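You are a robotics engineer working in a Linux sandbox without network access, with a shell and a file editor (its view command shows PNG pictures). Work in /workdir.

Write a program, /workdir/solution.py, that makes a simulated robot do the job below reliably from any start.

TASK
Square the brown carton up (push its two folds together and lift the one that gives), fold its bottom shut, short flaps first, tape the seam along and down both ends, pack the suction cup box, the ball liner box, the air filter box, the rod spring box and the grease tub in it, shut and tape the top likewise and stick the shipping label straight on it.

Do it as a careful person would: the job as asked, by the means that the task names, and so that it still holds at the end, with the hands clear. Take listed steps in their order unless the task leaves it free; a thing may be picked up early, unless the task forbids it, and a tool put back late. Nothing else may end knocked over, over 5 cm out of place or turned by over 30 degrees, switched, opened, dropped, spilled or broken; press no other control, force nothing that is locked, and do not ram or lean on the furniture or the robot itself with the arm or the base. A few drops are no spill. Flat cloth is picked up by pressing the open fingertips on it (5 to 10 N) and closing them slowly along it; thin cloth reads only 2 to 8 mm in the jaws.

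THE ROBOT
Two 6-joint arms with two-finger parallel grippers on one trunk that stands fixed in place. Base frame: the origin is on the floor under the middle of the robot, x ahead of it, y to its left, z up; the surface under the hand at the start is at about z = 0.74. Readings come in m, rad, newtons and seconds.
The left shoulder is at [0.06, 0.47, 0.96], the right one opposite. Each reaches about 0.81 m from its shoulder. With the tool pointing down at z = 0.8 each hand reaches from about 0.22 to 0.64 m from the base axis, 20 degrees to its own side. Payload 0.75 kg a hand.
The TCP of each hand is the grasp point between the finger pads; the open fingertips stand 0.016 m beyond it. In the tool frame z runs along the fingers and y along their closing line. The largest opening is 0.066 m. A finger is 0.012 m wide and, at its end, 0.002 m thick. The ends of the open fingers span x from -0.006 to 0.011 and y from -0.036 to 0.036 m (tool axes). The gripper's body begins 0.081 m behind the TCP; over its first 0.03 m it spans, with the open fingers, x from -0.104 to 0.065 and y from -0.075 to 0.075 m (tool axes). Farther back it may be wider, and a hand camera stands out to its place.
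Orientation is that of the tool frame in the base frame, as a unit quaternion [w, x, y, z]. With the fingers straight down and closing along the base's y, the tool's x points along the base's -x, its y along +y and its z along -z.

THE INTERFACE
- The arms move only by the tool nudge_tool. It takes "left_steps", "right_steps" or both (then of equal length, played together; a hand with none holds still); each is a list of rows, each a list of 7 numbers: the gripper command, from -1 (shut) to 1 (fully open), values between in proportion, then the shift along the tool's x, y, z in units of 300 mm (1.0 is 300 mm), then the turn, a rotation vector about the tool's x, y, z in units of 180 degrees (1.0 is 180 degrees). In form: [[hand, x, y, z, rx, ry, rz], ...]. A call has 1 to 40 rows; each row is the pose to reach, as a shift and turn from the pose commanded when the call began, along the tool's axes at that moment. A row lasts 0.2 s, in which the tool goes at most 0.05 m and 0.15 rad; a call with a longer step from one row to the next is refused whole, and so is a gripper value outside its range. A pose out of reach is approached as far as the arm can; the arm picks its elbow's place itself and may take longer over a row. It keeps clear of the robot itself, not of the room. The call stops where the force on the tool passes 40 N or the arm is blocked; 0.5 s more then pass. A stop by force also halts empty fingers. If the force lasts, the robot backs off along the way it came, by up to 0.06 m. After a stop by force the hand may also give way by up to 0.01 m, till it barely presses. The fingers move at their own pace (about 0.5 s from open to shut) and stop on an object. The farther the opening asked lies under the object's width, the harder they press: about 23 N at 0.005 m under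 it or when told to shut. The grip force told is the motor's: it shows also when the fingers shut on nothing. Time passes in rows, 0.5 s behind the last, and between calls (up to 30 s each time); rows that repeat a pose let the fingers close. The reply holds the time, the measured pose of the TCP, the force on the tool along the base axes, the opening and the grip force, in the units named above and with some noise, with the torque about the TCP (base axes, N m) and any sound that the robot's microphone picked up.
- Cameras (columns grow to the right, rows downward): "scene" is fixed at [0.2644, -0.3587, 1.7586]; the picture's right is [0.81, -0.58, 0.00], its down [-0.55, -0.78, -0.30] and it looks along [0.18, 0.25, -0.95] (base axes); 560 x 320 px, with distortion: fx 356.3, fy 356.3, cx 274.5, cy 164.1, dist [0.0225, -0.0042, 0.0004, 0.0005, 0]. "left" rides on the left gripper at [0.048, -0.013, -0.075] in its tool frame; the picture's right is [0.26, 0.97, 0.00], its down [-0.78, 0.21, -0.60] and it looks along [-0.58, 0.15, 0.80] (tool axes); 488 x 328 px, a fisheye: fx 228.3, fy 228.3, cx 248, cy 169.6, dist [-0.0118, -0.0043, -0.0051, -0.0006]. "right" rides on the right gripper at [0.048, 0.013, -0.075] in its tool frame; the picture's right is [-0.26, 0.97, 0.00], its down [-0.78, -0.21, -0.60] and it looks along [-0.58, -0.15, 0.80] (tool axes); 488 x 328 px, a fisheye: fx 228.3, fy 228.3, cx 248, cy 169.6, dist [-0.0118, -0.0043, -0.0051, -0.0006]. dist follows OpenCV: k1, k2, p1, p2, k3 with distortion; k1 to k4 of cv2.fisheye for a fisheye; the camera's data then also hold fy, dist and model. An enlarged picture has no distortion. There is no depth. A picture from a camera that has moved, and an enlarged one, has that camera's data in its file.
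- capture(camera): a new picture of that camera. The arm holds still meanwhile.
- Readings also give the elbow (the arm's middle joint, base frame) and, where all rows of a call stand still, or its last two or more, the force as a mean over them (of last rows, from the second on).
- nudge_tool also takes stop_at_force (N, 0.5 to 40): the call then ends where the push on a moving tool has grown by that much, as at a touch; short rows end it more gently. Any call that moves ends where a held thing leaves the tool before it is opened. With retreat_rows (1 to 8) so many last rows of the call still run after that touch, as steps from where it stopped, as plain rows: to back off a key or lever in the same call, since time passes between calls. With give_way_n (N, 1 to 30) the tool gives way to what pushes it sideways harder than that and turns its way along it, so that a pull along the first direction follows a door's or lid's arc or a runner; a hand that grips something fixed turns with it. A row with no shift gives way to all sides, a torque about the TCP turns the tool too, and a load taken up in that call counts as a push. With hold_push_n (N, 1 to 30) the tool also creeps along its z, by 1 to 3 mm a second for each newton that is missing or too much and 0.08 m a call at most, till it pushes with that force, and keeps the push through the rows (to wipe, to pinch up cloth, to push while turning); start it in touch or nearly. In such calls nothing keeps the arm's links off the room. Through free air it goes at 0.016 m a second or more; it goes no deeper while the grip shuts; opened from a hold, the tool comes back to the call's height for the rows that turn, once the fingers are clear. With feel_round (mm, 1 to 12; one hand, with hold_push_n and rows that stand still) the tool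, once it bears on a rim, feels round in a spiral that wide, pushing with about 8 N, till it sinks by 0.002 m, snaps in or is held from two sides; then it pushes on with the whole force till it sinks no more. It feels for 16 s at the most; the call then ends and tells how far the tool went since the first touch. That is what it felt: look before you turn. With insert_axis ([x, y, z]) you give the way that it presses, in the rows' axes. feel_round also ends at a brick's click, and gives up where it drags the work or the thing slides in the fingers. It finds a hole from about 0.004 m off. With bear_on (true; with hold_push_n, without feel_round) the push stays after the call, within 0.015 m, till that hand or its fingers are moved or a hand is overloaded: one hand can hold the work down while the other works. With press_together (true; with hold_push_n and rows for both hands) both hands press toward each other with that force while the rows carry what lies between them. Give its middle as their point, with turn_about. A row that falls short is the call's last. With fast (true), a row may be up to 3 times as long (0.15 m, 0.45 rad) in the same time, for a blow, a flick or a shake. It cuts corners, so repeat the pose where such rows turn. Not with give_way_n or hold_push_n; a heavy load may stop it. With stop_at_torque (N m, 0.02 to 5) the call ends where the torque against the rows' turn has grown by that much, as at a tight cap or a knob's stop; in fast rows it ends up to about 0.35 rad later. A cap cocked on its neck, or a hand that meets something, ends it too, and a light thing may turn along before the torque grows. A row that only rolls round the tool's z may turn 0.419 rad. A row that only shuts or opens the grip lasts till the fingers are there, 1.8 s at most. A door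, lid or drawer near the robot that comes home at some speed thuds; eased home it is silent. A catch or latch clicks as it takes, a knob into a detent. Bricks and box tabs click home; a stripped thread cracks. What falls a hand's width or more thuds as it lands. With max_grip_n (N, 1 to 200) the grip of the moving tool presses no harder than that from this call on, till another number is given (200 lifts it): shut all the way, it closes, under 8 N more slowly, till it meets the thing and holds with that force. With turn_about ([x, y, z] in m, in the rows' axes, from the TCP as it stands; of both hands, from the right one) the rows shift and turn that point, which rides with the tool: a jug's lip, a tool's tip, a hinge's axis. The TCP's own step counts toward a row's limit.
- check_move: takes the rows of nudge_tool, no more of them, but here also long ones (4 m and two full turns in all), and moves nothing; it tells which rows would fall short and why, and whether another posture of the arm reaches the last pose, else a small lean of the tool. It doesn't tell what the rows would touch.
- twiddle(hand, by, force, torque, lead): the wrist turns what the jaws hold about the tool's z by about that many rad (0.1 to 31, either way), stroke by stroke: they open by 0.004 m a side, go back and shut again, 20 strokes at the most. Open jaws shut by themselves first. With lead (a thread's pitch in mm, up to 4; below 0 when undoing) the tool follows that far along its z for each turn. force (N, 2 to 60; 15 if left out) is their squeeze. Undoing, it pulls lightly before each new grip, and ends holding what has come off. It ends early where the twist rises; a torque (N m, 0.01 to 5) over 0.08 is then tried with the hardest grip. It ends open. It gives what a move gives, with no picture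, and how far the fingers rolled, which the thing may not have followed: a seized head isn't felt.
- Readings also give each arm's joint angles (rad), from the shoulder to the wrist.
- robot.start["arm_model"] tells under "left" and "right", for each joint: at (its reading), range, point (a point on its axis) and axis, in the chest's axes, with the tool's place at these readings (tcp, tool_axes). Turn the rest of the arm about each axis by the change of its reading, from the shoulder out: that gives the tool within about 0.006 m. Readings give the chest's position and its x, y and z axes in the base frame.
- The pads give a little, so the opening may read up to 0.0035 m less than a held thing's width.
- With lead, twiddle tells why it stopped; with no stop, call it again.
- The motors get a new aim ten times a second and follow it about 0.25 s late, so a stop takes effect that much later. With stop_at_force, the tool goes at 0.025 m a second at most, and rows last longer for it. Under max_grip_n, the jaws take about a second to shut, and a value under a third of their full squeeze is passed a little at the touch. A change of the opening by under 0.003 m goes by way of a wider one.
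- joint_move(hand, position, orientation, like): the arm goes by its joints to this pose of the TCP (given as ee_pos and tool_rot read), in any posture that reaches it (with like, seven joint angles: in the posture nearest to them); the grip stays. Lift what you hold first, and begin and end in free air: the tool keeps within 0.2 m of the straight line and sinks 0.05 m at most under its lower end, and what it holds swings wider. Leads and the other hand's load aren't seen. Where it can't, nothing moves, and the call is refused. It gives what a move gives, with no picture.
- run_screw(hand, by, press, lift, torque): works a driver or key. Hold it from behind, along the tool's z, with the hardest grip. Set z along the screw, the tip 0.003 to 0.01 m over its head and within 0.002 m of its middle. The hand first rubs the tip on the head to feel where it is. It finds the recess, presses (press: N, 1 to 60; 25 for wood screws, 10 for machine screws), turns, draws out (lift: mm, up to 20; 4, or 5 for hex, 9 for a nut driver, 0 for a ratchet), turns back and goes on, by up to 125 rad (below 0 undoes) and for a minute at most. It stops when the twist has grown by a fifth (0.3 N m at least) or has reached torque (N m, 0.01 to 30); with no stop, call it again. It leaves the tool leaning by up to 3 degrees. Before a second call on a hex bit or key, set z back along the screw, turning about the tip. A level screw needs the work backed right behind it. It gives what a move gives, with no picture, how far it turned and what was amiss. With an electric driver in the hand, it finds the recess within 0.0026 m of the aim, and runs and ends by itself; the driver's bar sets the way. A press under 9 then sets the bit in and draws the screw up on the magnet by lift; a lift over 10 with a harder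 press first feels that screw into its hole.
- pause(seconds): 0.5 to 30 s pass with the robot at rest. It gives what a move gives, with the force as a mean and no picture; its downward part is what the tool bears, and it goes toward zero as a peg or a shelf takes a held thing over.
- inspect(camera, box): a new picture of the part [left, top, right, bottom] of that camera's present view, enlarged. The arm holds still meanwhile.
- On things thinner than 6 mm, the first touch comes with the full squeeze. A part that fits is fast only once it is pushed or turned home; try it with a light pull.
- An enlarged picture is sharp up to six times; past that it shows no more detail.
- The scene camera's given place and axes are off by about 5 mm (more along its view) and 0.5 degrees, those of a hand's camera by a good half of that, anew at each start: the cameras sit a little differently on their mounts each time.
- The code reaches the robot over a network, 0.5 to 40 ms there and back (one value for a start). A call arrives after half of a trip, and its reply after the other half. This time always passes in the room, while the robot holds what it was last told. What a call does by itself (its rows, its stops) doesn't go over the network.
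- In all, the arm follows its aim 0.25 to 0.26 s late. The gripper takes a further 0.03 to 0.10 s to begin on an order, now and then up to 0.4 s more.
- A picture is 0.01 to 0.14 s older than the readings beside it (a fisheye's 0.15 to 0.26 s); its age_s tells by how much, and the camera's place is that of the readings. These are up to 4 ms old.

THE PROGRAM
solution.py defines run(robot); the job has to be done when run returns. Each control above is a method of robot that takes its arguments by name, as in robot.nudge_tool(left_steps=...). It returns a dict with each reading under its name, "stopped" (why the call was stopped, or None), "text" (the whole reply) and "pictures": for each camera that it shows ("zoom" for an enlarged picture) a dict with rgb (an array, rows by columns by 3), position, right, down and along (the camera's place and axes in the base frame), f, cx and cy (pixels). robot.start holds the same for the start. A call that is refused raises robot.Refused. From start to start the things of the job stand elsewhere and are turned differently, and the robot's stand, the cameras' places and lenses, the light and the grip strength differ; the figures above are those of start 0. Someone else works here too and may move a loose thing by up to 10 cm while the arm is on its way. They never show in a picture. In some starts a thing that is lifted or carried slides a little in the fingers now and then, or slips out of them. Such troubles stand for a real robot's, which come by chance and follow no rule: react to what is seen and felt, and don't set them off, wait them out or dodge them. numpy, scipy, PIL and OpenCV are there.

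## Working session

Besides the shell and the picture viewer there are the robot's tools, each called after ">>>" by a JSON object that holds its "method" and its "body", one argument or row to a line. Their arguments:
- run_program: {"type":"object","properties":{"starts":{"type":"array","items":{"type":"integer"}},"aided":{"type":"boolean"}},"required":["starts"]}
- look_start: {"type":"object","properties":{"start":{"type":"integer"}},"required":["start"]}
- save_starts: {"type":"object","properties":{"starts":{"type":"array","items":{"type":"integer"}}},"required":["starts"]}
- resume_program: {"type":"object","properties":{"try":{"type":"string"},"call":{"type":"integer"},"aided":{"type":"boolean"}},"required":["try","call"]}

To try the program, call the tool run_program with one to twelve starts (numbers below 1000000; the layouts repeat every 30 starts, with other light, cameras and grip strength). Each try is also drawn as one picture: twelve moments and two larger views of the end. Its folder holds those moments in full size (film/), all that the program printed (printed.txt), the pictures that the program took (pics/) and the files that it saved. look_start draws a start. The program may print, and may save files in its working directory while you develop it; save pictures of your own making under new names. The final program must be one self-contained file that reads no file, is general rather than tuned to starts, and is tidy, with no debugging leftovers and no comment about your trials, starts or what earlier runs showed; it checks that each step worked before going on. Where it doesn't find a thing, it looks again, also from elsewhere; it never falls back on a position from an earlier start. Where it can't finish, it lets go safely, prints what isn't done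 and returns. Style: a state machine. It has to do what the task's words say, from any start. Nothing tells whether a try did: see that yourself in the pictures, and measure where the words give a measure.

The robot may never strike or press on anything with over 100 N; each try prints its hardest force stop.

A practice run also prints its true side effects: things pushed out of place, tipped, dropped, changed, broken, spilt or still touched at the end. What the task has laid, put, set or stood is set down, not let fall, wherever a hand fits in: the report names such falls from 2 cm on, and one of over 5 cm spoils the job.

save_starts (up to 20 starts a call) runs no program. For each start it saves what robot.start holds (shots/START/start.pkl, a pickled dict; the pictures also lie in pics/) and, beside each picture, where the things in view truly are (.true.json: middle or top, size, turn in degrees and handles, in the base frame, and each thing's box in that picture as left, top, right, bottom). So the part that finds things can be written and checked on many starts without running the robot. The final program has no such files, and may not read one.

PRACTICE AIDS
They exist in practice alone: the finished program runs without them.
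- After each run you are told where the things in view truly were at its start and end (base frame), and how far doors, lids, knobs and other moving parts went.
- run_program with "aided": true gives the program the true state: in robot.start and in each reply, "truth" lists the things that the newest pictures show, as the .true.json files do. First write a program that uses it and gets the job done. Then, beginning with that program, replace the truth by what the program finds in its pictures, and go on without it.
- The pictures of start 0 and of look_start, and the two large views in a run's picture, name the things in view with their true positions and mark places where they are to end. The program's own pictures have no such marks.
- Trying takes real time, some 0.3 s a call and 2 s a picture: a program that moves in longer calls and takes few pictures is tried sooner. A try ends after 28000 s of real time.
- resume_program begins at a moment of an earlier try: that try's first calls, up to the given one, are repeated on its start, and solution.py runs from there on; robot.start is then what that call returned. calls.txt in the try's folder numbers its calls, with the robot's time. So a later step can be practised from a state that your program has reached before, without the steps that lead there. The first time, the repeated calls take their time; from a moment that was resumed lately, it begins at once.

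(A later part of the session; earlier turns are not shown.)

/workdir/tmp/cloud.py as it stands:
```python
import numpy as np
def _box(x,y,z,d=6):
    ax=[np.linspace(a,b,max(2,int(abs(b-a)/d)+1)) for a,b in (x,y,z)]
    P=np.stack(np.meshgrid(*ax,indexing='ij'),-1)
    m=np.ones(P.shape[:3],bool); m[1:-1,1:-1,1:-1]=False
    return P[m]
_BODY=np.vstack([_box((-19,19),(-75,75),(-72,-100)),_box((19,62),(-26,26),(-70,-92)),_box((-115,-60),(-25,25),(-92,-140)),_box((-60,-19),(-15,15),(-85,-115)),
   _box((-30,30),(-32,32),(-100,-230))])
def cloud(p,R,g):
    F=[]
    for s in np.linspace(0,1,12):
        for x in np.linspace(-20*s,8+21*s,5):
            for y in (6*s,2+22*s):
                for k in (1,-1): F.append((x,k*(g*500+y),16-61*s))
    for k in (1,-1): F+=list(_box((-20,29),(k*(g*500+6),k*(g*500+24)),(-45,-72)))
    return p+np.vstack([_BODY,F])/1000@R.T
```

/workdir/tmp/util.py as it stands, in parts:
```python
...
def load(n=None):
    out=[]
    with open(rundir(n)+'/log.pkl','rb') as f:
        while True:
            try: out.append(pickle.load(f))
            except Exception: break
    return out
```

```bash
cd /workdir; cat dev/s1.py dev/s2.py dev/s3.py dev/s4.py
```

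```text
L,W,H,FL=0.23,0.16,0.10,0.08
def cosd(x): return math.cos(math.radians(x))
def sind(x): return math.sin(math.radians(x))
def forked(lean_dir,deg,flip=1):
    """tool down, leaning toward lean_dir, fingers closing in the plane of the lean"""
    z=-(UP*cosd(deg)+unit(lean_dir)*sind(deg))
    return frame(z,flip*np.asarray(lean_dir))
def tipdist(b):
    (pl,Rl),(pr,Rr)=b.arm['left'].pose,b.arm['right'].pose
    return np.linalg.norm(pl+Rl@TIP-pr-Rr@TIP)
def open_up(b,O,a):
    RL=tilted(-a,24,-a); RR=tilted(a,10,a)
    b.move(left=[at(O-a*0.012+UP*0.12,RL,0.066),at(O-a*0.012+UP*0.015,RL)],right=[at(O+a*0.405+UP*0.12,RR,0.066),at(O+a*0.405+UP*0.015,RR)])
    b.move(left=at(O-a*0.012+UP*0.005,RL),right=at(O+a*0.405+UP*0.002,RR),speed=0.02); say(b,'down')
    b.move(left=at(O+a*0.012+UP*0.005,RL),speed=0.02)
    b.move(right=[at(O+a*(0.39-d)+UP*z,RR) for d,z in ((0.0,0.002),(0.015,0.018),(0.05,0.022))],speed=0.02,hold=2); say(b,f'push'); print(tipdist(b))
    look(b,pat='wall')
    b.move(right=at(O+a*(0.39-0.05)+UP*0.07,RR),speed=0.03,hold=1); say(b,'lift'); print(tipdist(b)); look(b,pat='wall')
    C=V(-0.005,0,0)
    def corner(th,s,ov,press=0):
        return at(O+a*(s-ov+L+W*cosd(th))+UP*(0.004+W*sind(th)-press),tilted(a,np.interp(th,[30,60,100],[10,0,-32]),a),tip=C)
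    for ths in ((40,50,60,70),(80,90,100,105)):
        Lw=[]; Rw=[]
        for th in ths:
            s=0.012+0.10*(cosd(25)-cosd(th)); h=np.interp(th,[20,60],[0.008,0.025])
            RL=tilted(-a,np.interp(th,[25,70,105],[24,33,58]),-a)
            Lw.append(at(O+a*(s+(h-0.007)*cosd(th)/sind(th))+UP*h,RL))
            Rw.append(corner(th,s,np.interp(th,[40,60,100],[0.03,0.018,0.012]),np.interp(th,[80,105],[0,0.006])))
        b.move(left=Lw,right=Rw,speed=0.04,hold=1); say(b,f'th{th}'); look(b,pat='wall')
    pl,Rl=Lw[-1]
    b.move(left=[(pl-a*0.03+UP*0.015,Rl),(pl-a*0.07+UP*0.04,Rl),(pl-a*0.14+UP*0.08,Rl)],right=[corner(th,s,0.008,0.007) for th in (112,118,122)],speed=0.06); say(b,'away'); look(b,pat='wall')
    for th in (130,138):
        b.move(right=corner(th,s,0.004,0.007),speed=0.03,hold=1); say(b,f'over{th}','right'); look(b,pat='wall')
    b.move(right=[corner(th,s,0,-0.002) for th in (130,120,110,100,90,80)],speed=0.04)
    p,R=b.arm['right'].goal; b.move(right=(p+UP*0.05+a*0.02,R)); r=look(b,pat='carton')
def T(r,n):
    t=[t for t in r['truth'] if t['name']=='brown carton '+n]
    return t[0] if t else None
def squeeze_pose(c,n,e,half,kappa=30,g=None):
    """n: from the hand to the carton; e: side to which the hand's body leans"""
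    z=n*cosd(kappa)-e*sind(kappa)
    R=frame(z,np.cross(z,-e))
    return at(c-n*half,R,g,V(0,0,0.016))
def roll(b,c0,c1,a0,a1,half,sign=1,top=0.91):
    """quarter turn about the horizontal axis a (left to right); sign 1 raises the near side"""
    def both(c,a,psi,gap):
        e=rot(-a,psi*sign)@UP
        return squeeze_pose(c,a,e,half+gap,g=OPEN),squeeze_pose(c,-a,rot(-a,psi*sign*0.3)@UP,half+gap,g=0)
    def go(keys,**k):
        ps=[both(*x) for x in keys]
        return b.move(left=[p[0] for p in ps],right=[p[1] for p in ps],**k)
    l,r=both(c0+UP*0.10,a0,-45,0.03)
    b.jump('left',*l[:2]); b.jump('right',*r[:2])
    go([(c0,a0,-45,0.025)]); say(b,'beside')
    go([(c0,a0,-45,-0.010)],speed=0.03,hold=1); say(b,'squeezed'); look(b,pat='wall')
    keys=[]
    for f in np.linspace(0.15,1,7):
        c=c0+(c1-c0)*f; psi=-45+90*max(0,(f-0.15)/0.85)
        c[2]=np.interp(f,[0,0.15,0.45,0.8,1],[c0[2],c0[2]+0.04,top,top,c1[2]+0.015])
        keys.append((c,unit(a0+(a1-a0)*f),psi,-0.010))
    go(keys,speed=0.08,turn=0.5,hold=1); say(b,'rolled'); look(b)
    go([(c1,a1,45,-0.010)],speed=0.03,hold=1); say(b,'down')
    go([(c1,a1,45,0.025)],speed=0.04); go([(c1+UP*0.08,a1,20,0.05)])
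    return look(b)
def short_flaps(b,c,a,zr,top=135):
    """c: middle; a: left to right; zr: height of the creases"""
    n=np.cross(UP,a)
    def pose(side,ang,r=0.05,out=0.0):
        o=a*side                      # outward
        hinge=c*V(1,1,0)+UP*zr+o*0.1135
        along=UP*cosd(ang)-o*sind(ang); normal=o*cosd(ang)+UP*sind(ang)
        lean=np.interp(ang,[0,90,135],[35,20,12])
        R=forked(o,lean,side*(-1)); R=rot(R[:,1],-8*1)@R if False else R
        return at(hinge+along*r+normal*(0.005+out),R,0.0)
    for h,s in (('left',-1),('right',1)):
        p,R,g=pose(s,0,0.06,0.03); b.jump(h,p+UP*0.03,R)
    b.move(left=pose(-1,0,0.06,0.02),right=pose(1,0,0.06,0.02)); say(b,'outside')
    for angs in ((0,15,30,45),(60,75,90),(105,120),(top,)):
        b.move(left=[pose(-1,t,np.interp(t,[0,90],[0.06,0.045])) for t in angs],right=[pose(1,t,np.interp(t,[0,90],[0.06,0.045])) for t in angs],speed=0.04,hold=1); say(b,f'{angs[-1]}'); look(b)
    b.move(left=[pose(-1,t,0.045) for t in (110,85,60)],right=[pose(1,t,0.045) for t in (110,85,60)],speed=0.04)
    (pl,Rl),(pr,Rr)=b.arm['left'].goal,b.arm['right'].goal
    b.move(left=(pl+UP*0.06-a*0.1,Rl),right=(pr+UP*0.06+a*0.1,Rr)); return look(b)
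GRIP_IN_GUN=V(-0.191,0.036,-0.003)
DROOP=41
def gun_axes(travel,gamma):
    """gun upright, handle leaning by gamma toward the way it travels"""
    u=-travel*sind(gamma)-UP*cosd(gamma); v=-travel*cosd(gamma)+UP*sind(gamma)
    return np.column_stack([u,v,np.cross(u,v)])
def gun_pose(P,G):
    """tool pose that puts the roller's middle at P with the gun's axes G"""
    return P+G@GRIP_IN_GUN, G@frame(V(sind(DROOP),0,-cosd(DROOP)),V(0,-1,0))
def carton_now(b):
    r=look(b,P=(0.40,-0.10,0.9),half=70)
    t=T(r,'inside'); return V(*t['top'][:2],0),t['yaw']
def yaw_carton(b,c0,t0,c1,t1,ztop=1.004):
    """pinch the right-hand long flap and drag"""
    def pose(c,t,z,g):
        m=np.cross(t,UP)
        return (c-m*0.081+UP*z,tilted(-m,0,t),g)
    b.move(left=(V(0.3,0.25,1.05),DOWN))
    p,R,g=pose(c0,t0,ztop+0.05,0.05); b.jump('right',p,R)
    b.move(right=[pose(c0,t0,ztop+0.04,0.05),pose(c0,t0,ztop-0.02,0.05)],speed=0.08); b.grip('right',0,4); say(b,'pinch','right')
    ang=math.degrees(math.atan2(np.cross(t0,t1)[2],t0@t1))
    b.move(right=[pose(c0+(c1-c0)*f,rotz(ang*f)@t0,ztop-0.018,0) for f in np.linspace(0,1,7)],speed=0.08,hold=1); say(b,'turned','right')
    b.grip('right',0.04,3); b.move(right=pose(c1,t1,ztop+0.05,0.04))

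HL,HW,CARD=0.1165,0.0812,0.004
def flap_point(c,out,half,zc,ang,r,gap=0.0):
    """point on the outer face of the flap whose wall lies toward out"""
    along=UP*cosd(ang)-out*sind(ang); normal=out*cosd(ang)+UP*sind(ang)
    return c+out*half+UP*zc+along*r+normal*(CARD/2+0.002+gap)
def finger(R,side,g=OPEN):
    """tool-frame tip of the finger that lies toward side"""
    return V(0.004,np.sign(R[:,1]@side)*(g/2+0.001),0.016)
def straddle(c,t,zc,along=0.07,press=0.0,lean=45):
    return at(c+t*along+UP*(zc+CARD/2-press),tilted(t,lean,t),OPEN)
def above(k,h): return (k[0]+UP*h,*k[1:])
def long_flaps(b,c,t,zc=0.922):
    m=np.cross(t,UP)
    def lk(): look(b,P=(0.40,-0.10,0.9),half=70,pat='carton')
    Rw=rot(t,-20)@forked(-t,28,1); 
    if Rw[:,0]@m>0: Rw=Rw@rotz(180)
    def wedge(h): return at(c+t*0.055+m*0.008+UP*(zc-0.002+h),Rw,OPEN,finger(Rw,t))
    Rl=tilted(t,57,t)
    def left(side,ang,g,back=0.0,press=0.0):
        Q=rot(t,-ang*side)
        return at(c+m*side*HW+UP*(zc-press)+Q@(t*(0.095+back)+UP*(0.05+back*0.3)),Q@Rl,g)
    Rv=tilted(-m,10,t)
    def tips(y,h,g): return at(c-t*0.03+m*y+UP*(zc+0.002+h),Rv,g)
    p,R,g=wedge(0.13); b.jump('right',p,R)
    p,R,g=left(1,0,0.04,0.07); b.jump('left',V(0.28,0.15,1.08),R,-1); b.move(left=(p+UP*0.02,R))
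    b.move(right=wedge(0.04),left=left(1,0,0.04,0.05),speed=0.08)
    b.move(right=wedge(-0.010),left=left(1,0,0.04),speed=0.04,hold=1); say(b,'wedge')
    b.grip('left',0,4); say(b,'pinch','left'); print(b.arm['left'].torque)
    b.move(left=[left(1,x,0,0,0.004) for x in (0,10,20,30,40,52)],speed=0.04,turn=0.4,hold=1); say(b,f'left','left'); print(b.arm['left'].torque); lk()
    p,R,g=wedge(-0.01); way=unit(UP*0.88-t*0.47)
    b.move(right=[(p+way*0.035,R)],left=left(1,55,0,0,0.004),speed=0.04); b.move(right=[(p+way*0.12,R)]); say(b,'out'); lk()
    b.move(left=[left(1,x,0,0,0.004) for x in (60,70,78)],right=tips(0.028,0.09,0.0),speed=0.1,turn=0.4,hold=1); say(b,'78'); lk()
    b.move(right=tips(0.028,0.025,0.0)); b.move(right=tips(0.028,0.003,0.0),speed=0.03,hold=1); say(b,'onto'); lk()
    b.move(left=left(1,78,0.012),hold=2); b.move(left=left(1,78,0.012,0.05),speed=0.05); say(b,'let go'); lk()
    b.move(right=tips(0.028,-0.012,0.0),speed=0.03,hold=1); say(b,'flat'); lk()
    b.move(left=[left(1,40,0.04,0.06),left(-1,0,0.04,0.06)]); b.move(left=left(-1,0,0.04),speed=0.05,hold=1); b.grip('left',0,4); say(b,'pinch2'); 
    b.move(left=[left(-1,x,0,0,0.004) for x in (0,10,20,30,40,50,60,72)],speed=0.04,turn=0.4,hold=1); say(b,f'right72'); print(b.arm['left'].torque); lk()
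    b.move(right=[tips(0.028,0.04,0.0),tips(0,0.045,OPEN),tips(0,0.035,OPEN)],speed=0.05,hold=1); say(b,'up'); lk()
    b.move(right=tips(0,0.004,OPEN),speed=0.03,hold=1); say(b,'both'); lk()
    b.move(left=left(-1,75,0.012),hold=2); b.move(left=left(-1,75,0.012,0.05),speed=0.05); say(b,'let go'); lk()
    b.move(right=tips(0,-0.02,OPEN),speed=0.03,hold=2); say(b,'flat'); lk()
    ck(b,c=c,t=t)
    p,R,g=straddle(c,t,zc,press=-0.04)
    b.move(left=[above(left(-1,x,0.012,0.07),0.03) for x in (60,45,30,15)]+[(p+t*0.04,R,g),straddle(c,t,zc,press=-0.015)],speed=0.1,hold=1)
    b.move(left=straddle(c,t,zc,press=0.02),speed=0.03,hold=1); say(b,'straddle'); lk()
    b.move(right=[tips(0,0.04,OPEN),tips(-0.15,0.10,OPEN)]); say(b,'held'); b.robot.capture(camera='left')
    return carton_now(b)
def axis_t(phi): return rotz(-phi)@V(-1,0,0)
def turn_over(b,c0,phi0,c1,phi1,sign=-1):
    half=0.1185; z0,z1,top=0.855,0.809,0.925
    def both(c,phi,z,psi,gap,kap):
        t=axis_t(phi); e=rot(t,psi*sign)@UP; k=kap*cosd(psi)
        zr=t*cosd(k)-e*sind(k); zl=-axis_t(np.interp(phi,[40,62],[22,32]))*cosd(30)-UP*sind(30)
        return (at(c+t*(half+gap)+UP*z,frame(zl,np.cross(zl,-UP)),0.0),
                at(c-t*(half+gap)+UP*z,frame(zr,np.cross(zr,e)),OPEN))
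    def go(keys,**k):
        ps=[both(*x) for x in keys]
        return b.move(left=[p[0] for p in ps],right=[p[1] for p in ps],**k)
    l,r=both(c0,phi0,z0+0.10,0,0.02,75)
    b.jump('left',*l[:2]); b.jump('right',*r[:2])
    go([(c0,phi0,z0,0,0.02,60)]); say(b,'beside')
    go([(c0,phi0,z0,0,-0.012,60)],speed=0.03,hold=1); say(b,'squeezed')
    mid=(c0+c1)/2
    go([(c0,phi0,z0+0.02,0,-0.012,60),(mid,55,top-0.03,0,-0.012,50),(mid,62,top,10,-0.012,40)],speed=0.06,turn=0.4,hold=1); say(b,'up'); look(b)
    go([(mid,62,top,p,-0.012,38) for p in range(20,100,10)],speed=0.08,turn=0.5,hold=1); say(b,'90'); look(b)
    go([(mid,62,top,p,-0.012,38) for p in range(100,181,10)],speed=0.08,turn=0.5,hold=1); say(b,'180'); look(b)
    go([(c1,(62+phi1)/2,top-0.03,180,-0.012,38),(c1,phi1,z1+0.03,180,-0.012,38)],speed=0.06,turn=0.4)
    go([(c1,phi1,z1-0.002,180,-0.012,38)],speed=0.03,hold=1); say(b,'down')
    go([(c1,phi1,z1,180,0.02,38)],speed=0.04); go([(c1,phi1,z1+0.15,180,0.03,38)])
    return look(b)
def spread(b,c,t,zc=0.846):
    m=np.cross(t,UP)
    def pose(side,ang,r,gap=0.0):
        o=m*side; along=UP*cosd(ang)+o*sind(ang); normal=-o*cosd(ang)+UP*sind(ang)
        lean=np.interp(ang,[0,90,135],[25,20,20])
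        R=tilted(unit(o+t*1.2),lean+15,t) if side>0 else tilted(o,lean,o)
        return at(c+t*0.06+o*HW+UP*zc+along*r+normal*(0.005+gap),R,0.0)
    for h,s in (('left',1),('right',-1)):
        p,R,g=pose(s,0,0.12,-0.02); b.jump(h,p,R)
    b.move(left=[pose(1,0,0.10,0.022),pose(1,0,0.055,0.022)],right=[pose(-1,0,0.10,0.022),pose(-1,0,0.055,0.022)],speed=0.06); say(b,'inside')
    for angs in ((0,15,30),(45,60),(75,90),(105,120),(135,)):
        b.move(left=[pose(1,a,0.055) for a in angs],right=[pose(-1,a,0.055) for a in angs],speed=0.04,hold=1); say(b,f'{angs[-1]}'); look(b,pat='top')
    b.move(left=[pose(1,a,0.055) for a in (110,85,60,40)],right=[pose(-1,a,0.055) for a in (110,85,60,40)],speed=0.04)
    (pl,Rl),(pr,Rr)=b.arm['left'].goal,b.arm['right'].goal
    b.move(left=(pl+UP*0.10+V(0,0.12,0),Rl),right=(pr+UP*0.10+V(0,-0.1,0),Rr)); return look(b)
```

```bash
cd /workdir; for f in e5 e6 e7 e10 e11 e14 e15 gunx; do echo "#### $f"; cat dev/$f.py; done | cut -c1-260
```

```text
#### e5
L,W,H,FL=0.23,0.16,0.10,0.08
def cosd(x): return math.cos(math.radians(x))
def sind(x): return math.sin(math.radians(x))
def forked(lean_dir,deg,flip=1):
    """tool down, leaning toward lean_dir, fingers closing in the plane of the lean"""
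    z=-(UP*cosd(deg)+unit(lean_dir)*sind(deg))
    return frame(z,flip*np.asarray(lean_dir))
def tipdist(b):
    (pl,Rl),(pr,Rr)=b.arm['left'].pose,b.arm['right'].pose
    return np.linalg.norm(pl+Rl@TIP-pr-Rr@TIP)
def open_up(b,O,a):
    RL=tilted(-a,24,-a); RR=tilted(a,10,a)
    b.move(left=[at(O-a*0.012+UP*0.12,RL,0.066),at(O-a*0.012+UP*0.015,RL)],right=[at(O+a*0.405+UP*0.12,RR,0.066),at(O+a*0.405+UP*0.015,RR)])
    b.move(left=at(O-a*0.012+UP*0.005,RL),right=at(O+a*0.405+UP*0.002,RR),speed=0.02); say(b,'down')
    b.move(left=at(O+a*0.012+UP*0.005,RL),speed=0.02)
    b.move(right=[at(O+a*(0.39-d)+UP*z,RR) for d,z in ((0.0,0.002),(0.015,0.018),(0.05,0.022))],speed=0.02,hold=2); say(b,f'push'); print(tipdist(b))
    look(b,pat='wall')
    b.move(right=at(O+a*(0.39-0.05)+UP*0.07,RR),speed=0.03,hold=1); say(b,'lift'); print(tipdist(b)); look(b,pat='wall')
    C=V(-0.005,0,0)
    def corner(th,s,ov,press=0):
        return at(O+a*(s-ov+L+W*cosd(th))+UP*(0.004+W*sind(th)-press),tilted(a,np.interp(th,[30,60,100],[10,0,-32]),a),tip=C)
    for ths in ((40,50,60,70),(80,90,100,105)):
        Lw=[]; Rw=[]
        for th in ths:
            s=0.012+0.10*(cosd(25)-cosd(th)); h=np.interp(th,[20,60],[0.008,0.025])
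            RL=tilted(-a,np.interp(th,[25,70,105],[24,33,58]),-a)
            Lw.append(at(O+a*(s+(h-0.007)*cosd(th)/sind(th))+UP*h,RL))
            Rw.append(corner(th,s,np.interp(th,[40,60,100],[0.03,0.018,0.012]),np.interp(th,[80,105],[0,0.006])))
        b.move(left=Lw,right=Rw,speed=0.04,hold=1); say(b,f'th{th}'); look(b,pat='wall')
    pl,Rl=Lw[-1]
    b.move(left=[(pl-a*0.03+UP*0.015,Rl),(pl-a*0.07+UP*0.04,Rl),(pl-a*0.14+UP*0.08,Rl)],right=[corner(th,s,0.008,0.007) for th in (112,118,122)],speed=0.06); say(b,'away'); look(b,pat='wall')
    for th in (130,138):
        b.move(right=corner(th,s,0.004,0.007),speed=0.03,hold=1); say(b,f'over{th}','right'); look(b,pat='wall')
    b.move(right=[corner(th,s,0,-0.002) for th in (130,120,110,100,90,80)],speed=0.04)
    p,R=b.arm['right'].goal; b.move(right=(p+UP*0.05+a*0.02,R)); r=look(b,pat='carton')
def run(robot):
    b=mkbot(robot)
    a=V(0,-1,0)
    open_up(b,V(0.41,0.02,TABLE),a)
    ck(b)
#### e6
def run(robot):
    b,_=resume(robot,'028',20)
    a=rotz(2)@V(0,-1,0)
    c0=V(0.420,-0.238,0.823)
    r=roll(b,c0,V(0.41,-0.10,0.872),a,V(0,-1,0),0.1185)
    l,rr=V(*T(r,'left wall')['centre']),V(*T(r,'right wall')['centre'])
    ck(b,c=(l+rr)/2,a=unit(rr-l))
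    short_flaps(b,(l+rr)/2,unit(rr-l),0.92)
    ck(b)
#### e7
def run(robot):
    b,x=resume(robot,'030',32)
    c,a=x['c'],x['a']; zr=0.92
    def pose(side,ang,r=0.05,out=0.0,inner=False):
        o=a*side
        hinge=c*V(1,1,0)+UP*zr+o*0.1135
        along=UP*cosd(ang)-o*sind(ang); normal=o*cosd(ang)+UP*sind(ang)
        lean=np.interp(ang,[0,90,135],[35,25,20]) if not inner else np.interp(ang,[-135,-60,0],[25,15,10])
        R=forked(o,lean,side*(-1))
        return at(hinge+along*r+normal*(0.005+out)*(-1 if inner else 1),R,0.0)
    for h,s in (('left',-1),('right',1)):
        p,R,g=pose(s,0,0.06,0.03); b.jump(h,p+UP*0.03,R)
    b.move(left=pose(-1,0,0.06,0.02),right=pose(1,0,0.06,0.02)); say(b,'outside')
    def rr(t): return np.interp(t,[0,90,140],[0.06,0.055,0.06])
    for angs in ((0,15,30,45,60,75,90),(105,120,135),(150,)):
        b.move(left=[pose(-1,t,rr(t)) for t in angs],right=[pose(1,t,rr(t)) for t in angs],speed=0.05,hold=1); say(b,f'{angs[-1]}'); look(b,pat='bottom')
    b.move(left=[pose(-1,t,0.045) for t in (110,85,60)],right=[pose(1,t,0.045) for t in (110,85,60)],speed=0.04)
    (pl,Rl),(pr,Rr)=b.arm['left'].goal,b.arm['right'].goal
    b.move(left=(pl+UP*0.06-a*0.1,Rl),right=(pr+UP*0.06+a*0.1,Rr)); r=look(b)
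    ck(b,r=r['truth'])
#### e10
def gun(b,half=70,cams=('left',)):
    p,R=b.arm['right'].pose
    rs=[shot(b,p+R[:,2]*0.08-UP*0.05,half)]+[b.robot.capture(camera=c) for c in cams]
    t=[t for x in rs for t in x['truth'] if 'gun' in t['name'] or 'tape' in t['name']]
    print('   gun',[(t['name'],t.get('centre'),t.get('yaw'),t.get('tilt'),t.get('foot_top_z')) for t in t[:2]],'in tool',np.round(R.T@(V(*t[0]['centre'])-p),3) if t else None,'T',b.arm['right'].torque)
    tell(rs[0],'inside')
def run(robot):
    b,x=resume(robot,'039',98)
    c,t=V(0.406,-0.111,0),rotz(-40)@V(-1,0,0); zc=0.924
    G=V(0.434,-0.486,0.769); u=rotz(10)@V(1,0,0); v=np.cross(UP,u)
    RC=G+u*0.034+v*0.0077
    R=tilted(-u,10,u); p=RC-u*0.08-v*0.027; p[2]=0.769
    b.move(right=(V(0.33,-0.42,1.03),b.arm['right'].goal[1]))
    b.glide('right',p+UP*0.12,R)
    b.move(right=[(p+UP*0.08,R,0.05),(p+UP*0.02,R)]); b.move(right=(p,R),speed=0.04); b.settle('right'); say(b,'at','right')
    b.grip('right',0.0,4); say(b,'grip','right')
    F=RC+u*0.118-v*0.027; F[2]=0.743
    def arc(a): return (F+rot(v,a)@(p-F),rotz(a/4)@tilted(-u,max(0,10-a/3),u))
    b.move(right=[arc(a) for a in (10,20,30,40,50,60)],speed=0.08,hold=1); say(b,'arc','right')
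    b.move(right=(V(0.42,-0.46,1.10),rotz(40)@tilted(-u,0,u)),speed=0.1); say(b,'up','right'); gun(b,cams=())
    def roller(al,z,g): return gun_pose(c+t*al+UP*(zc+z),gun_axes(t,g))
    b.glide('right',*roller(-0.17,0.06,10),turn=0.5); b.settle('right'); say(b,'hover','right'); gun(b,cams=('left','right'))
    b.robot.inspect(camera='left',box=[170,60,330,200])
    b.move(right=roller(-0.16,-0.035,8),speed=0.06,hold=1); b.settle('right'); say(b,'beside','right'); gun(b)
    ck(b,c=c,t=t)
#### e11
def gun(b,c,t,zc,half=60,cams=('left',),P=None):
    p,R=b.arm['right'].pose
    rs=[shot(b,c+UP*0.93 if P is None else P,half)]+[b.robot.capture(camera=k) for k in cams]
    g=[k for x in rs for k in x['truth'] if 'gun' in k['name']]
    o=[(k['name'],k.get('centre'),k.get('size')) for x in rs[:1] for k in x['truth'] if 'tape' in k['name'] and 'gun' not in k['name']]
    k=[k for x in rs for k in x['truth'] if k['name']=='brown carton inside']
    if k: print('   carton',k[0]['top'],k[0]['yaw'],o,end=' ')
    m=np.cross(t,UP); G=R@frame(V(sind(DROOP),0,-cosd(DROOP)),V(0,-1,0)).T; r=p-G@GRIP_IN_GUN-c
    print('roller',np.round(V(r@t,r@m,r[2]-zc)*1000),end=' ')
    if g: g=g[0]; print('gun in tool',np.round(R.T@(V(*g['centre'])-p),3),g['yaw'],g['tilt'],g['foot_top_z'],'T',b.arm['right'].torque)
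def run(robot):
    b,x=resume(robot,'040',117)
    c,t=x['c'],x['t']; zc=0.924; m=np.cross(t,UP)
    def roller(al,z,g): return gun_pose(c+t*al+UP*(zc+z),gun_axes(t,g))
    E,r=0.1185,0.0123
    def go(tag,keys,speed=0.03,**k):
        b.move(right=[roller(*x) for x in keys],speed=speed,hold=1); say(b,tag,'right'); print(b.last['text'][-200:] if 'sound' in b.last['text'] else '',end=''); gun(b,c,t,zc,**k)
    go('wall',[(-E-r-0.012,-0.04,8),(-E-r+0.012,-0.04,8)],cams=())
    go('up',[(-E-r+0.012,-0.002,8)],cams=())
    go('edge',[(-E-(r-0.008)*cosd(a)+0.004*cosd(a),(r-0.008)*sind(a),8) for a in (30,60,90)]+[(-E+0.01,r-0.008,9)],cams=())
    go('top',[(-0.04,r-0.008,12)])
    ck(b,c=c,t=t)
    d=m*cosd(30)+t*sind(30); Rh=tilted(d,55,d)
    def hold(h): return at(c+t*0.02+m*0.055+UP*(zc+h),Rh,0.0)
    p,R=b.arm['left'].goal
    b.move(left=[(p+UP*0.04,R),(p+UP*0.07+t*0.05+m*0.12,R)],speed=0.08); gun(b,c,t,zc,cams=())
    b.jump('left',*above(hold(0.05),0.03)[:2]); b.move(left=hold(0.02)); b.move(left=hold(-0.02),speed=0.03,hold=1); say(b,'hold'); gun(b,c,t,zc)
    ck(b,c=c,t=t)
    go('top2',[(0.04,r-0.008,28)])
    go('top3',[(E-0.005,r-0.008,46)])
    ck(b,c=c,t=t)
#### e14
def run(robot):
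    quiet(); b,x=resume(robot,'049',162)
    c,t=x['c'],x['t']; zc=0.924; m=np.cross(t,UP)
    def roller(al,z,g,y=0): return gun_pose(c+t*al+m*y+UP*(zc+z),gun_axes(t,g))
    E,r=0.1185,0.0123
    def go(tag,keys,speed=0.04,quiet=False,pic=False,**k):
        b.move(right=[roller(*x) for x in keys],speed=speed,turn=0.4,hold=1)
        if not quiet or 'heard' in b.last['text']: gunsay(b,c,t,zc,tag,pic=pic)
        return b.last['text'].count('heard')
    go('beside',[(-0.17,0.02,18),(-0.16,-0.065,12)],speed=0.1,quiet=True)
    go('on',[(-E-r+0.035,-0.065,12,0.004)],pic=True)
    for z in np.arange(-0.057,0.006,0.007): go(f'far {z:.3f}',[(-E-r+0.035,z,np.interp(z,[-0.065,-0.04],[12,18]),0.004)])
    go('off',[(-E-r-0.02,0.0,18)],pic=True); go('away',[(-E-r-0.05,0.11,10)],speed=0.1)
    d=m*cosd(30)+t*sind(30); Rh=tilted(d,55,d)
    def hold(h): return at(c+t*0.0+m*0.05+UP*(zc+h),Rh,0.0)
    p,R=b.arm['left'].goal
    b.move(left=[(p+UP*0.05,R),(p+UP*0.08+t*0.05+m*0.12,R)],speed=0.08)
    b.jump('left',*above(hold(0.05),0.03)[:2]); b.move(left=hold(0.02)); b.move(left=hold(-0.025),speed=0.03,hold=1)
    go('over',[(0,0.08,25),(E+0.05,0.05,50),(E+0.04,-0.005,82)],speed=0.1,pic=True)
    ck(b,c=c,t=t); print()
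    for dd in (0.012,0.024):
        go('on',[(E+r+0.01,-0.003,82),(E+r-dd,-0.003,82)])
        for z in np.arange(-0.012,-0.07,-0.008): go(f'near {dd} {z:.3f}',[(E+r-dd,z,82)])
        go('off',[(E+r+0.015,z,82)],pic=True)
    go('up',[(E+0.07,0.06,60),(0,0.1,20),(-0.15,0.1,10)],speed=0.1); see_near(b,c,t,zc)
    gun_back(b); see_far(b,c,t,zc)
#### e15
def run(robot):
    quiet(); b,x=rejoin(robot,'052',184,222)
    b.jump('left',V(0.3,0.2,1.05),tilted(V(-1,1,0),10,V(-1,1,0))); b.jump('right',V(0.4,-0.42,1.1),tilted(V(-1,0,0),10,V(-1,0,0)))
    r=turn_over(b,V(0.405,-0.114,0),38,V(0.41,-0.16,0),45)
    c,yaw=V(0.41,-0.16,0),-45
    k=T(r,'inside')
    if k: c=V(*k['top'][:2],0); print(k)
    ck(b,c=c)
    spread(b,c,axis_t(45)); ck(b,c=c)
#### gunx
def gunsay(b,c,t,zc,tag,half=60,P=None,pic=True):
    say(b,tag,'right')
    p,R=b.arm['right'].pose
    m=np.cross(t,UP); G=R@frame(V(sind(DROOP),0,-cosd(DROOP)),V(0,-1,0)).T; r=p-G@GRIP_IN_GUN-c
    print('     roller',np.round(V(r@t,r@m,r[2]-zc)*1000),'T',b.arm['right'].torque,end=' ')
    if pic:
        x=shot(b,c+UP*0.93 if P is None else P,half)
        for k in x['truth']:
            if k['name']=='brown carton inside': print('carton',k['top'],k['yaw'],end=' ')
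            if 'gun' in k['name']: print('gun in tool',np.round(R.T@(V(*k['centre'])-p),3),k['yaw'],k['tilt'],end=' ')
    print([l for l in b.last['text'].split('\n') if 'sound' in l or 'hear' in l])
def gun_back(b):
    G=V(0.434,-0.486,0.769); u=rotz(10)@V(1,0,0); v=np.cross(UP,u)
    RC=G+u*0.034+v*0.0077
    R=tilted(-u,10,u); p=RC-u*0.08-v*0.027; p[2]=0.769
    b.glide('right',V(0.42,-0.46,1.10),rotz(40)@tilted(-u,0,u))
    F=RC+u*0.118-v*0.027; F[2]=0.743
    def arc(a): return (F+rot(v,a)@(p-F),rotz(max(0,a-40)/2)@tilted(-u,10,u))
    b.move(right=arc(50)); b.move(right=[arc(k) for k in (45,40,30,20,10,5,0)],speed=0.06,hold=1)
    b.grip('right',0.05); b.move(right=(p+UP*0.15,R))
def see_far(b,c,t,zc):
    m=np.cross(t,UP); P=c-t*0.1185+UP*(zc-0.03)
    b.jump('right',V(0.4,-0.40,1.0),tilted(V(-1,0,0),0,V(-1,0,0))); b.grip('right',OPEN)
    b.jump('right',*view(b,'right',P-t*0.07-m*0.14+UP*0.12,P))
    zoom(b,'right',P,70)
def see_near(b,c,t,zc):
    m=np.cross(t,UP); P=c+t*0.1185+UP*(zc-0.03)
    p,R=b.arm['left'].goal
    b.move(left=(p+UP*0.1,R,OPEN))
    b.jump('left',*view(b,'left',P+t*0.12+m*0.05+UP*0.12,P))
    zoom(b,'left',P,70)
```

```bash
cd /workdir
python3 - <<'EOF'
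import json,glob
for f in sorted(glob.glob('shots/9/pics/*scene*.true.json'))+sorted(glob.glob('shots/9/*scene*.true.json')):
    d=json.load(open(f))
    for t in (d if isinstance(d,list) else d.get('things',d)): print(t)
EOF
ls shots/9 shots/9/pics; cat tmp/plan.py; cat tmp/dry.py
```

```text
{'name': 'suction cup box', 'centre': [0.324, 0.103, 0.76], 'size': [0.055, 0.055, 0.04], 'yaw': -176.0, 'tilt': 0, 'foot_top_z': [0.74, 0.78], 'box': [209, 168, 232, 190]}
{'name': 'brown carton inside', 'top': [0.365, -0.095, 0.823], 'size': [0.218, 0.148], 'yaw': -90.0}
{'name': 'ball liner box', 'centre': [0.295, 0.19, 0.755], 'size': [0.04, 0.06, 0.03], 'yaw': -90.0, 'tilt': 0, 'foot_top_z': [0.74, 0.77], 'box': [180, 175, 200, 195]}
{'name': 'air filter box', 'centre': [0.44, 0.096, 0.76], 'size': [0.042, 0.062, 0.04], 'yaw': 127.0, 'tilt': 0, 'foot_top_z': [0.74, 0.78], 'box': [218, 127, 242, 153]}
{'name': 'rod spring box', 'centre': [0.471, 0.218, 0.754], 'size': [0.04, 0.062, 0.028], 'yaw': 67.0, 'tilt': 0, 'foot_top_z': [0.74, 0.768], 'box': [180, 111, 204, 137]}
{'name': 'grease tub', 'centre': [0.386, 0.185, 0.759], 'size': [0.051, 0.051, 0.038], 'yaw': -86.0, 'tilt': 0, 'foot_top_z': [0.74, 0.778], 'box': [188, 144, 206, 162]}
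{'name': 'shipping label', 'centre': [0.59, 0.14, 0.815], 'size': [0.076, 0.114, 0.0], 'yaw': -90.0, 'tilt': 0, 'foot_top_z': [0.814, 0.816], 'box': [205, 61, 238, 104]}
{'name': 'brown carton front bottom flap', 'centre': [0.319, -0.095, 0.742], 'handles': [[0.286, -0.058, 0.742]], 'moves': 'turns', 'axis': [0.0, 1.0, 0.0], 'pivot': [0.359, -0.095, 0.742], 'now': 0.0, 'shut_open': [90.0, 0.0], 'box': [247, 196, 303, 208]}
{'name': 'brown carton left bottom flap', 'centre': [0.323, -0.06, 0.748], 'handles': [[0.29, -0.086, 0.749]], 'moves': 'turns', 'axis': [0.0, -1.0, 0.03], 'pivot': [0.363, -0.06, 0.748], 'now': 0.0, 'shut_open': [90.0, 0.0], 'box': [247, 171, 302, 207]}
{'name': 'brown carton back bottom flap', 'centre': [0.319, -0.255, 0.751], 'handles': [[0.286, -0.292, 0.751]], 'moves': 'turns', 'axis': [0.0, -1.0, 0.0], 'pivot': [0.359, -0.255, 0.751], 'now': 0.0, 'shut_open': [90.0, 0.0], 'box': [302, 190, 382, 218]}
{'name': 'brown carton left wall', 'centre': [0.41, -0.06, 0.748], 'moves': 'turns', 'axis': [-1.0, 0.0, 0.0], 'pivot': [0.41, -0.14, 0.749], 'now': 2.0, 'shut_open': [90.0, 0.0], 'box': [252, 139, 310, 176]}
{'name': 'brown carton back wall', 'centre': [0.41, -0.255, 0.751], 'moves': 'turns', 'axis': [-1.0, 0.0, 0.0], 'pivot': [0.41, -0.37, 0.749], 'now': 178.0, 'shut_open': [90.0, 0.0], 'box': [308, 148, 389, 195]}
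{'name': 'brown carton left top flap', 'centre': [0.497, -0.06, 0.748], 'handles': [[0.53, -0.06, 0.748]], 'moves': 'turns', 'axis': [0.0, 1.0, -0.03], 'pivot': [0.457, -0.06, 0.748], 'now': 0.0, 'shut_open': [90.0, 0.0], 'box': [258, 114, 313, 149]}
{'name': 'brown carton front top flap', 'centre': [0.501, -0.095, 0.742], 'handles': [[0.534, -0.095, 0.742]], 'moves': 'turns', 'axis': [0.0, -1.0, 0.0], 'pivot': [0.461, -0.095, 0.742], 'now': 0.0, 'shut_open': [90.0, 0.0], 'box': [263, 113, 316, 148]}
{'name': 'brown carton back top flap', 'centre': [0.501, -0.255, 0.751], 'handles': [[0.534, -0.255, 0.751]], 'moves': 'turns', 'axis': [0.0, 1.0, 0.0], 'pivot': [0.461, -0.255, 0.751], 'now': 0.0, 'shut_open': [90.0, 0.0], 'box': [315, 120, 391, 159]}
{'name': 'folded teal t-shirt', 'centre': [0.386, 0.41, 0.791], 'size': [0.189, 0.229, 0.021], 'yaw': -90.0, 'tilt': 0, 'foot_top_z': [0.779, 0.804], 'box': [80, 101, 150, 182]}
shots/9:
pics
start.pkl

shots/9/pics:
000_left.json
000_left.png
000_left.true.json
000_right.json
000_right.png
000_right.true.json
000_scene.json
000_scene.png
000_scene.true.json
import sys,pickle,json; sys.path.insert(0,'dev')
from base import *
ims=[]
for s in map(int,sys.argv[1:]):
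    st=pickle.load(open(f'shots/{s}/start.pkl','rb')); c=st['pictures']['scene']
    xs=np.arange(0.85,0.15,-0.003); ys=np.arange(0.42,-0.72,-0.003)
    P=np.stack(np.broadcast_arrays(xs[:,None],ys[None,:],0.75),-1)
    uv=project(c,P).astype(np.float32)
    im=cv2.remap(c['rgb'][...,::-1].copy(),uv[...,0],uv[...,1],cv2.INTER_LINEAR)
    for x in np.arange(0.2,0.9,0.1):
        for y in np.arange(-0.7,0.45,0.1):
            cv2.circle(im,(int((0.42-y)/0.003),int((0.85-x)/0.003)),2 if abs(y)<0.01 or abs(x-0.5)<0.01 else 1,(255,255,0),-1)
    cv2.putText(im,str(s),(5,20),0,0.7,(0,0,255),2)
    ims.append(im)
while len(ims)%4: ims.append(ims[0]*0)
cv2.imwrite('tmp/a.png',np.vstack([np.hstack(ims[i:i+4]) for i in range(0,len(ims),4)]))
"""kinematic dry run: python3 tmp/dry.py  (uses solution.py, a perfect fake robot)"""
import sys,pickle,os,builtins
os.makedirs('/workdir/tmp/dry_start9',exist_ok=True); os.chdir('/workdir/tmp/dry_start9')
G={'__name__':'<run_path>'}; exec(compile(open('/workdir/solution.py').read(),'solution.py','exec'),G)
import numpy as np
sys.path.insert(0,'/workdir/tmp')
from cloud import cloud
from scipy.spatial import cKDTree
st=pickle.load(open('/workdir/shots/9/start.pkl','rb'))
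class Fake:
    start=st; Refused=Exception
    def __getattr__(s,n): return lambda **k: dict(stopped=None,truth=[],pictures=st['pictures'],text='')
def take(s,r):
    s.last=r; return r
G['Bot'].take=take
G['Arm'].pose=property(lambda s:s.goal)
def say(b,tag,*hs):
    a,c=b.arm['left'],b.arm['right']
    hl,hr=cloud(*a.goal,a.grip),cloud(*c.goal,c.grip)
    print(tag,'L',np.round(a.qd,2),'R',np.round(c.qd,2),'zmin',np.round([hl[:,2].min(),hr[:,2].min()],3),'gap',round(cKDTree(hl).query(hr)[0].min(),3))
G['say']=say; G['look']=lambda b,*a,**k: dict(truth=[]); G['ck']=lambda *a,**k:None; G['gunsay']=lambda b,c,t,zc,tag,**k:say(b,tag); G['zoom']=G['gun']=lambda *a,**k:None
G['quiet']=lambda:None; G['rejoin']=lambda r,a,b,c:G['resume'](r,a,b); G['Bot'].settle=lambda *a:None
G['carton_now']=lambda b:(np.array([0.40,-0.10,0]),150)
G['run'](Fake())
```

```bash
cd /workdir; ls runs/054_start9 runs/054_start9/film; tail -5 runs/054_start9/calls.txt
```

```text
runs/054_start9:
calls.txt
ck_243.pkl
ck_261.pkl
film
film.png
log.pkl
out.txt
pics
printed.txt
solution.py

runs/054_start9/film:
00_330s.png
01_330s.png
02_347s.png
03_347s.png
04_347s.png
05_366s.png
06_366s.png
07_386s.png
08_386s.png
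09_386s.png
10_388s.png
11_388s.png
257 382.8 s nudge_tool
258 382.8 s inspect
259 385.8 s nudge_tool
260 387.6 s nudge_tool
261 387.6 s inspect
```

View /workdir/runs/054_start9/film/11_388s.png

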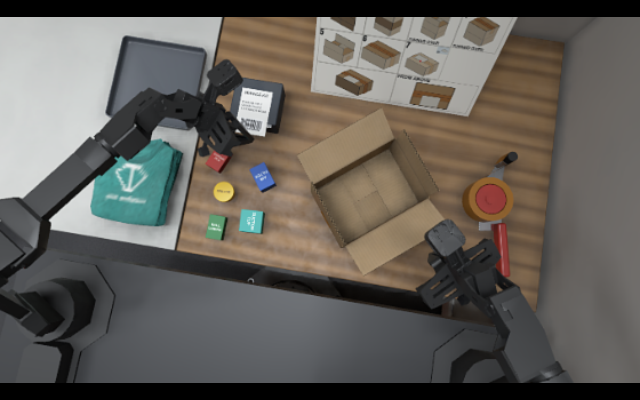

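```bash
cd /workdir; cat tmp/cloud.py; cat runs/054_start9/out.txt | tail -8 | cut -c1-600; python3 - <<'EOF'
import json,glob
import numpy as np
for s in range(30):
    d=json.load(open(f'shots/{s}/pics/000_scene.true.json'))
    for c in ('left','right'):
        d+= [t for t in json.load(open(f'shots/{s}/pics/000_{c}.true.json')) if t['name'] not in [k['name'] for k in d]]
    g={t['name']:t for t in d}
    def f(n):
        t=g.get(n)
        if not t: return '      -         '
        p=t.get('centre') or t.get('top')
        return f"{p[0]*100:3.0f},{p[1]*100:3.0f},{t.get('yaw',0):4.0f}"
    print(f'{s:2d}',' | '.join(f(n) for n in ('brown carton inside','suction cup box','ball liner box','air filter box','rod spring box','grease tub','shipping label')), [ (n,f(n)) for n in g if 'gun' in n])
EOF
```

```text
import numpy as np
def _box(x,y,z,d=6):
    ax=[np.linspace(a,b,max(2,int(abs(b-a)/d)+1)) for a,b in (x,y,z)]
    P=np.stack(np.meshgrid(*ax,indexing='ij'),-1)
    m=np.ones(P.shape[:3],bool); m[1:-1,1:-1,1:-1]=False
    return P[m]
_BODY=np.vstack([_box((-19,19),(-75,75),(-72,-100)),_box((19,62),(-26,26),(-70,-92)),_box((-115,-60),(-25,25),(-92,-140)),_box((-60,-19),(-15,15),(-85,-115)),
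   _box((-30,30),(-32,32),(-100,-230))])
def cloud(p,R,g):
    F=[]
    for s in np.linspace(0,1,12):
        for x in np.linspace(-20*s,8+21*s,5):
            for y in (6*s,2+22*s):
                for k in (1,-1): F.append((x,k*(g*500+y),16-61*s))
    for k in (1,-1): F+=list(_box((-20,29),(k*(g*500+6),k*(g*500+24)),(-45,-72)))
    return p+np.vstack([_BODY,F])/1000@R.T
#255 120 l p [ 0.475 -0.02   0.854] err [ -4.3 -10.6  16.4] [-1.5 -0.8 -0.3] F [ 0. -3.  8.] w 0.0 
#255 120 r p [ 0.293 -0.201  0.842] err [2.5 2.8 2.6] [ 0.5 -0.4 -0.1] F [-3. -2.  7.] w 0.0 
    c back top flap -114; c front top flap -102; c left top flap 0
#257 135 l p [ 0.477 -0.02   0.84 ] err [ 2.4 -4.5 14.6] [-1.2 -0.9  0.3] F [ 1. -2.  7.] w 0.0 
#257 135 r p [ 0.299 -0.196  0.83 ] err [2.6 2.1 2.5] [ 0.4 -0.2 -0.2] F [-4. -4.  7.] w 0.0 
    c back top flap -134; c front top flap -118; c left top flap 0
    c [0.501, -0.122, 0.793] y-51.0 t90; c back bottom flap 90; c back top flap -69; c back wall 88; c front top flap -61; c left top flap 0; c right top flap 0; c right wall 92
CHECKPOINT 261Traceback (most recent call last):
  File "<stdin>", line 6, in <module>
TypeError: string indices must be integers, not 'str'
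```

```bash
cd /workdir; cat > tmp/tr.py <<'EOF'
import json
def things(s):
    g={}
    for c in ('scene','left','right'):
        d=json.load(open(f'/workdir/shots/{s}/pics/000_{c}.true.json'))
        d=d if isinstance(d,list) else d.get('things',d)
        for t in d: g.setdefault(t['name'],t)
    return g
if __name__=='__main__':
  for s in range(30):
    g=things(s)
    def f(n):
        t=g.get(n)
        if not t: return '     -      '
        p=t.get('centre') or t.get('top')
        return f"{p[0]*100:3.0f},{p[1]*100:3.0f},{t.get('yaw',0):4.0f}"
    print(f'{s:2d}',' |'.join(f(n) for n in ('brown carton inside','suction cup box','ball liner box','air filter box','rod spring box','grease tub','shipping label')), [f(n) for n in g if 'gun' in n])
EOF
python3 tmp/tr.py
```

```text
 0  32,-19, -77 | 29,  7, 102 | 49, 13, -11 | 46,  4, 176 | 40, 13, -55 | 31, 17,  70 | 62,  8, -76 []
 1  28,-15, -73 | 34,  8,-104 | 37, 17,  50 | 45,  6,  29 | 54,  3,  -8 | 51, 15,  83 | 64,  9, -65 []
 2  43,-11, -87 | 41,  6,-113 | 41, 23,-175 | 53,  8, -78 | 56, 25,  98 | 53, 18, 101 | 69, 14, -90 []
 3  33,-12, -79 | 32,  9,-106 | 42, 17,-121 | 58, -1, -66 | 44,  8, -14 | 58,-10, 103 | 66, 16, -72 []
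 4  29,-19, -73 | 32,  4, 144 | 48, 12,  24 | 40, 14, -30 | 44,  2,  35 | 62, -8, 128 | 61, 14, -98 []
 5  33,-15, -86 | 35,  5,-158 | 29, 16,  68 | 50,  5,-159 | 49, 18, -60 | 56, -7,-166 | 64, 11, -86 []
 6  42,-10, -90 | 55, 22, 160 | 30, 18, -16 | 42,  7,-157 | 52,  7,  59 | 43, 18,  98 | 64, 14, -90 []
 7  36, -9, -92 | 50, 20,-147 | 34, 10,-165 | 55,  6, -50 | 41, 21,-143 | 42,  7,  85 | 62, 20, -95 []
 8  36,-11, -67 | 32, 14, -89 | 36, 22, -86 | 48, 10, -88 | 50, 25, 110 | 57, 13, -72 | 65, 13, -86 []
 9  36,-10, -90 | 32, 10,-176 | 30, 19, -90 | 44, 10, 127 | 47, 22,  67 | 39, 18, -86 | 59, 14, -90 []
10  38,-11, -93 | 35, 10, -36 | 36, 23, -82 | 46, 20, -13 | 45, 11,-164 | 55, 12, 150 | 66, 18, -94 []
11  42,-10, -83 | 52, 22, 119 | 34, 13, -90 | 44, 10, 114 | 42, 21, 137 | 55, 11, -22 | 67, 12, -70 []
12  35,-18, -92 | 34, 15, -64 | 51, -1, -29 | 42,  3,-112 | 31, -0, -53 | 48, 14, -99 | 63, 12, -64 []
13  35,-19, -72 | 34, 10,  13 | 44, 18, 127 | 55, 16, -81 | 53,  1, -86 | 51,  8, -40 | 65,  9,-108 [' 52,-50,   7']
14  36,-20, -69 | 28,  1, -95 | 38, 18, -73 | 46,  5,  97 | 50, 16,   0 | 38,  2, -18 | 60,  7, -87 []
15  34,-13,-103 | 51, 10, -34 | 29, 16,  69 | 31,  5,  98 | 41, 18, -12 | 40,  6, 117 | 62, 13, -75 []
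16  45,-12,-124 | 34,  6,  -8 | 52, 19, -67 | 42, 10,  81 | 40, 20, -95 | 31, -3, 161 | 64, 15, -92 []
17  43,-13, -80 | 31, 10,-101 | 41,  8,  23 | 55, 16,  61 | 46, 16,  80 | 36, 20,-139 | 69, 14,-112 []
18  42,-11, -88 | 33, 12,-119 | 48, 22,  37 | 54, 12, -66 | 44, 12,  83 | 39, 22,-143 | 66, 15, -67 []
19  36,-10, -90 | 32, 25,  -1 | 50, 23, -23 | 35, 15, 169 | 48,  7, -13 | 48, 14, -90 | 59, 14, -90 []
20  46, -7, -85 | 33, 13, -59 | 34, 22, -80 | 41, 14, -91 | 55, 23,-176 | 54, 11,-139 | 64, 14, -97 []
21  43,-13, -85 | 52,  8,-144 | 29, 20, 122 | 54, 24,  88 | 35, 10,  92 | 44, 17,   0 | 63, 12,-113 []
22  36,-14, -74 | 34,  8, -70 | 35, 18, 167 | 45, 21, 121 | 58, -2,  87 | 46, 10,  34 | 62, 11, -81 []
23  37,-21, -62 | 51,  6,-179 | 39, 19, 102 | 49, 16, -67 | 42,  4,  23 | 30,  9, -67 | 62,  6, -66 []
24  37,-35, -55 | 43, -0, -24 | 33, -7,  57 | 53,-11, 119 | 62,-22, 162 | 52,  2,-125 | 64, -6, -70 []
25  42,-14, -90 | 42, 12,-165 | 52, 12,-140 | 35,  1, -51 | 31, 16,-117 | 56,  1, 157 | 64,  9, -90 []
26  42,-15, -93 | 35,  2,-161 | 39, 17, 101 | 52,  6,-104 | 55, 13, -87 | 64, -8, -45 | 64, 13, -83 []
27  42,-12, -74 | 35,  7,   2 | 31, 18, -60 | 41, 16,-168 | 44,  7,-117 | 49, 18, -53 | 60, 13, -83 []
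28  35,-11, -77 | 33,  8,-107 | 34, 17, -95 | 56, 23,   4 | 44, 14,-144 | 55, 12, 179 | 66, 15,-126 []
29  44, -9, -91 | 33,  9, -44 | 32, 20, -66 | 50, 14, -52 | 56, 23,-171 | 40, 18,  91 | 67, 11, -65 []
```

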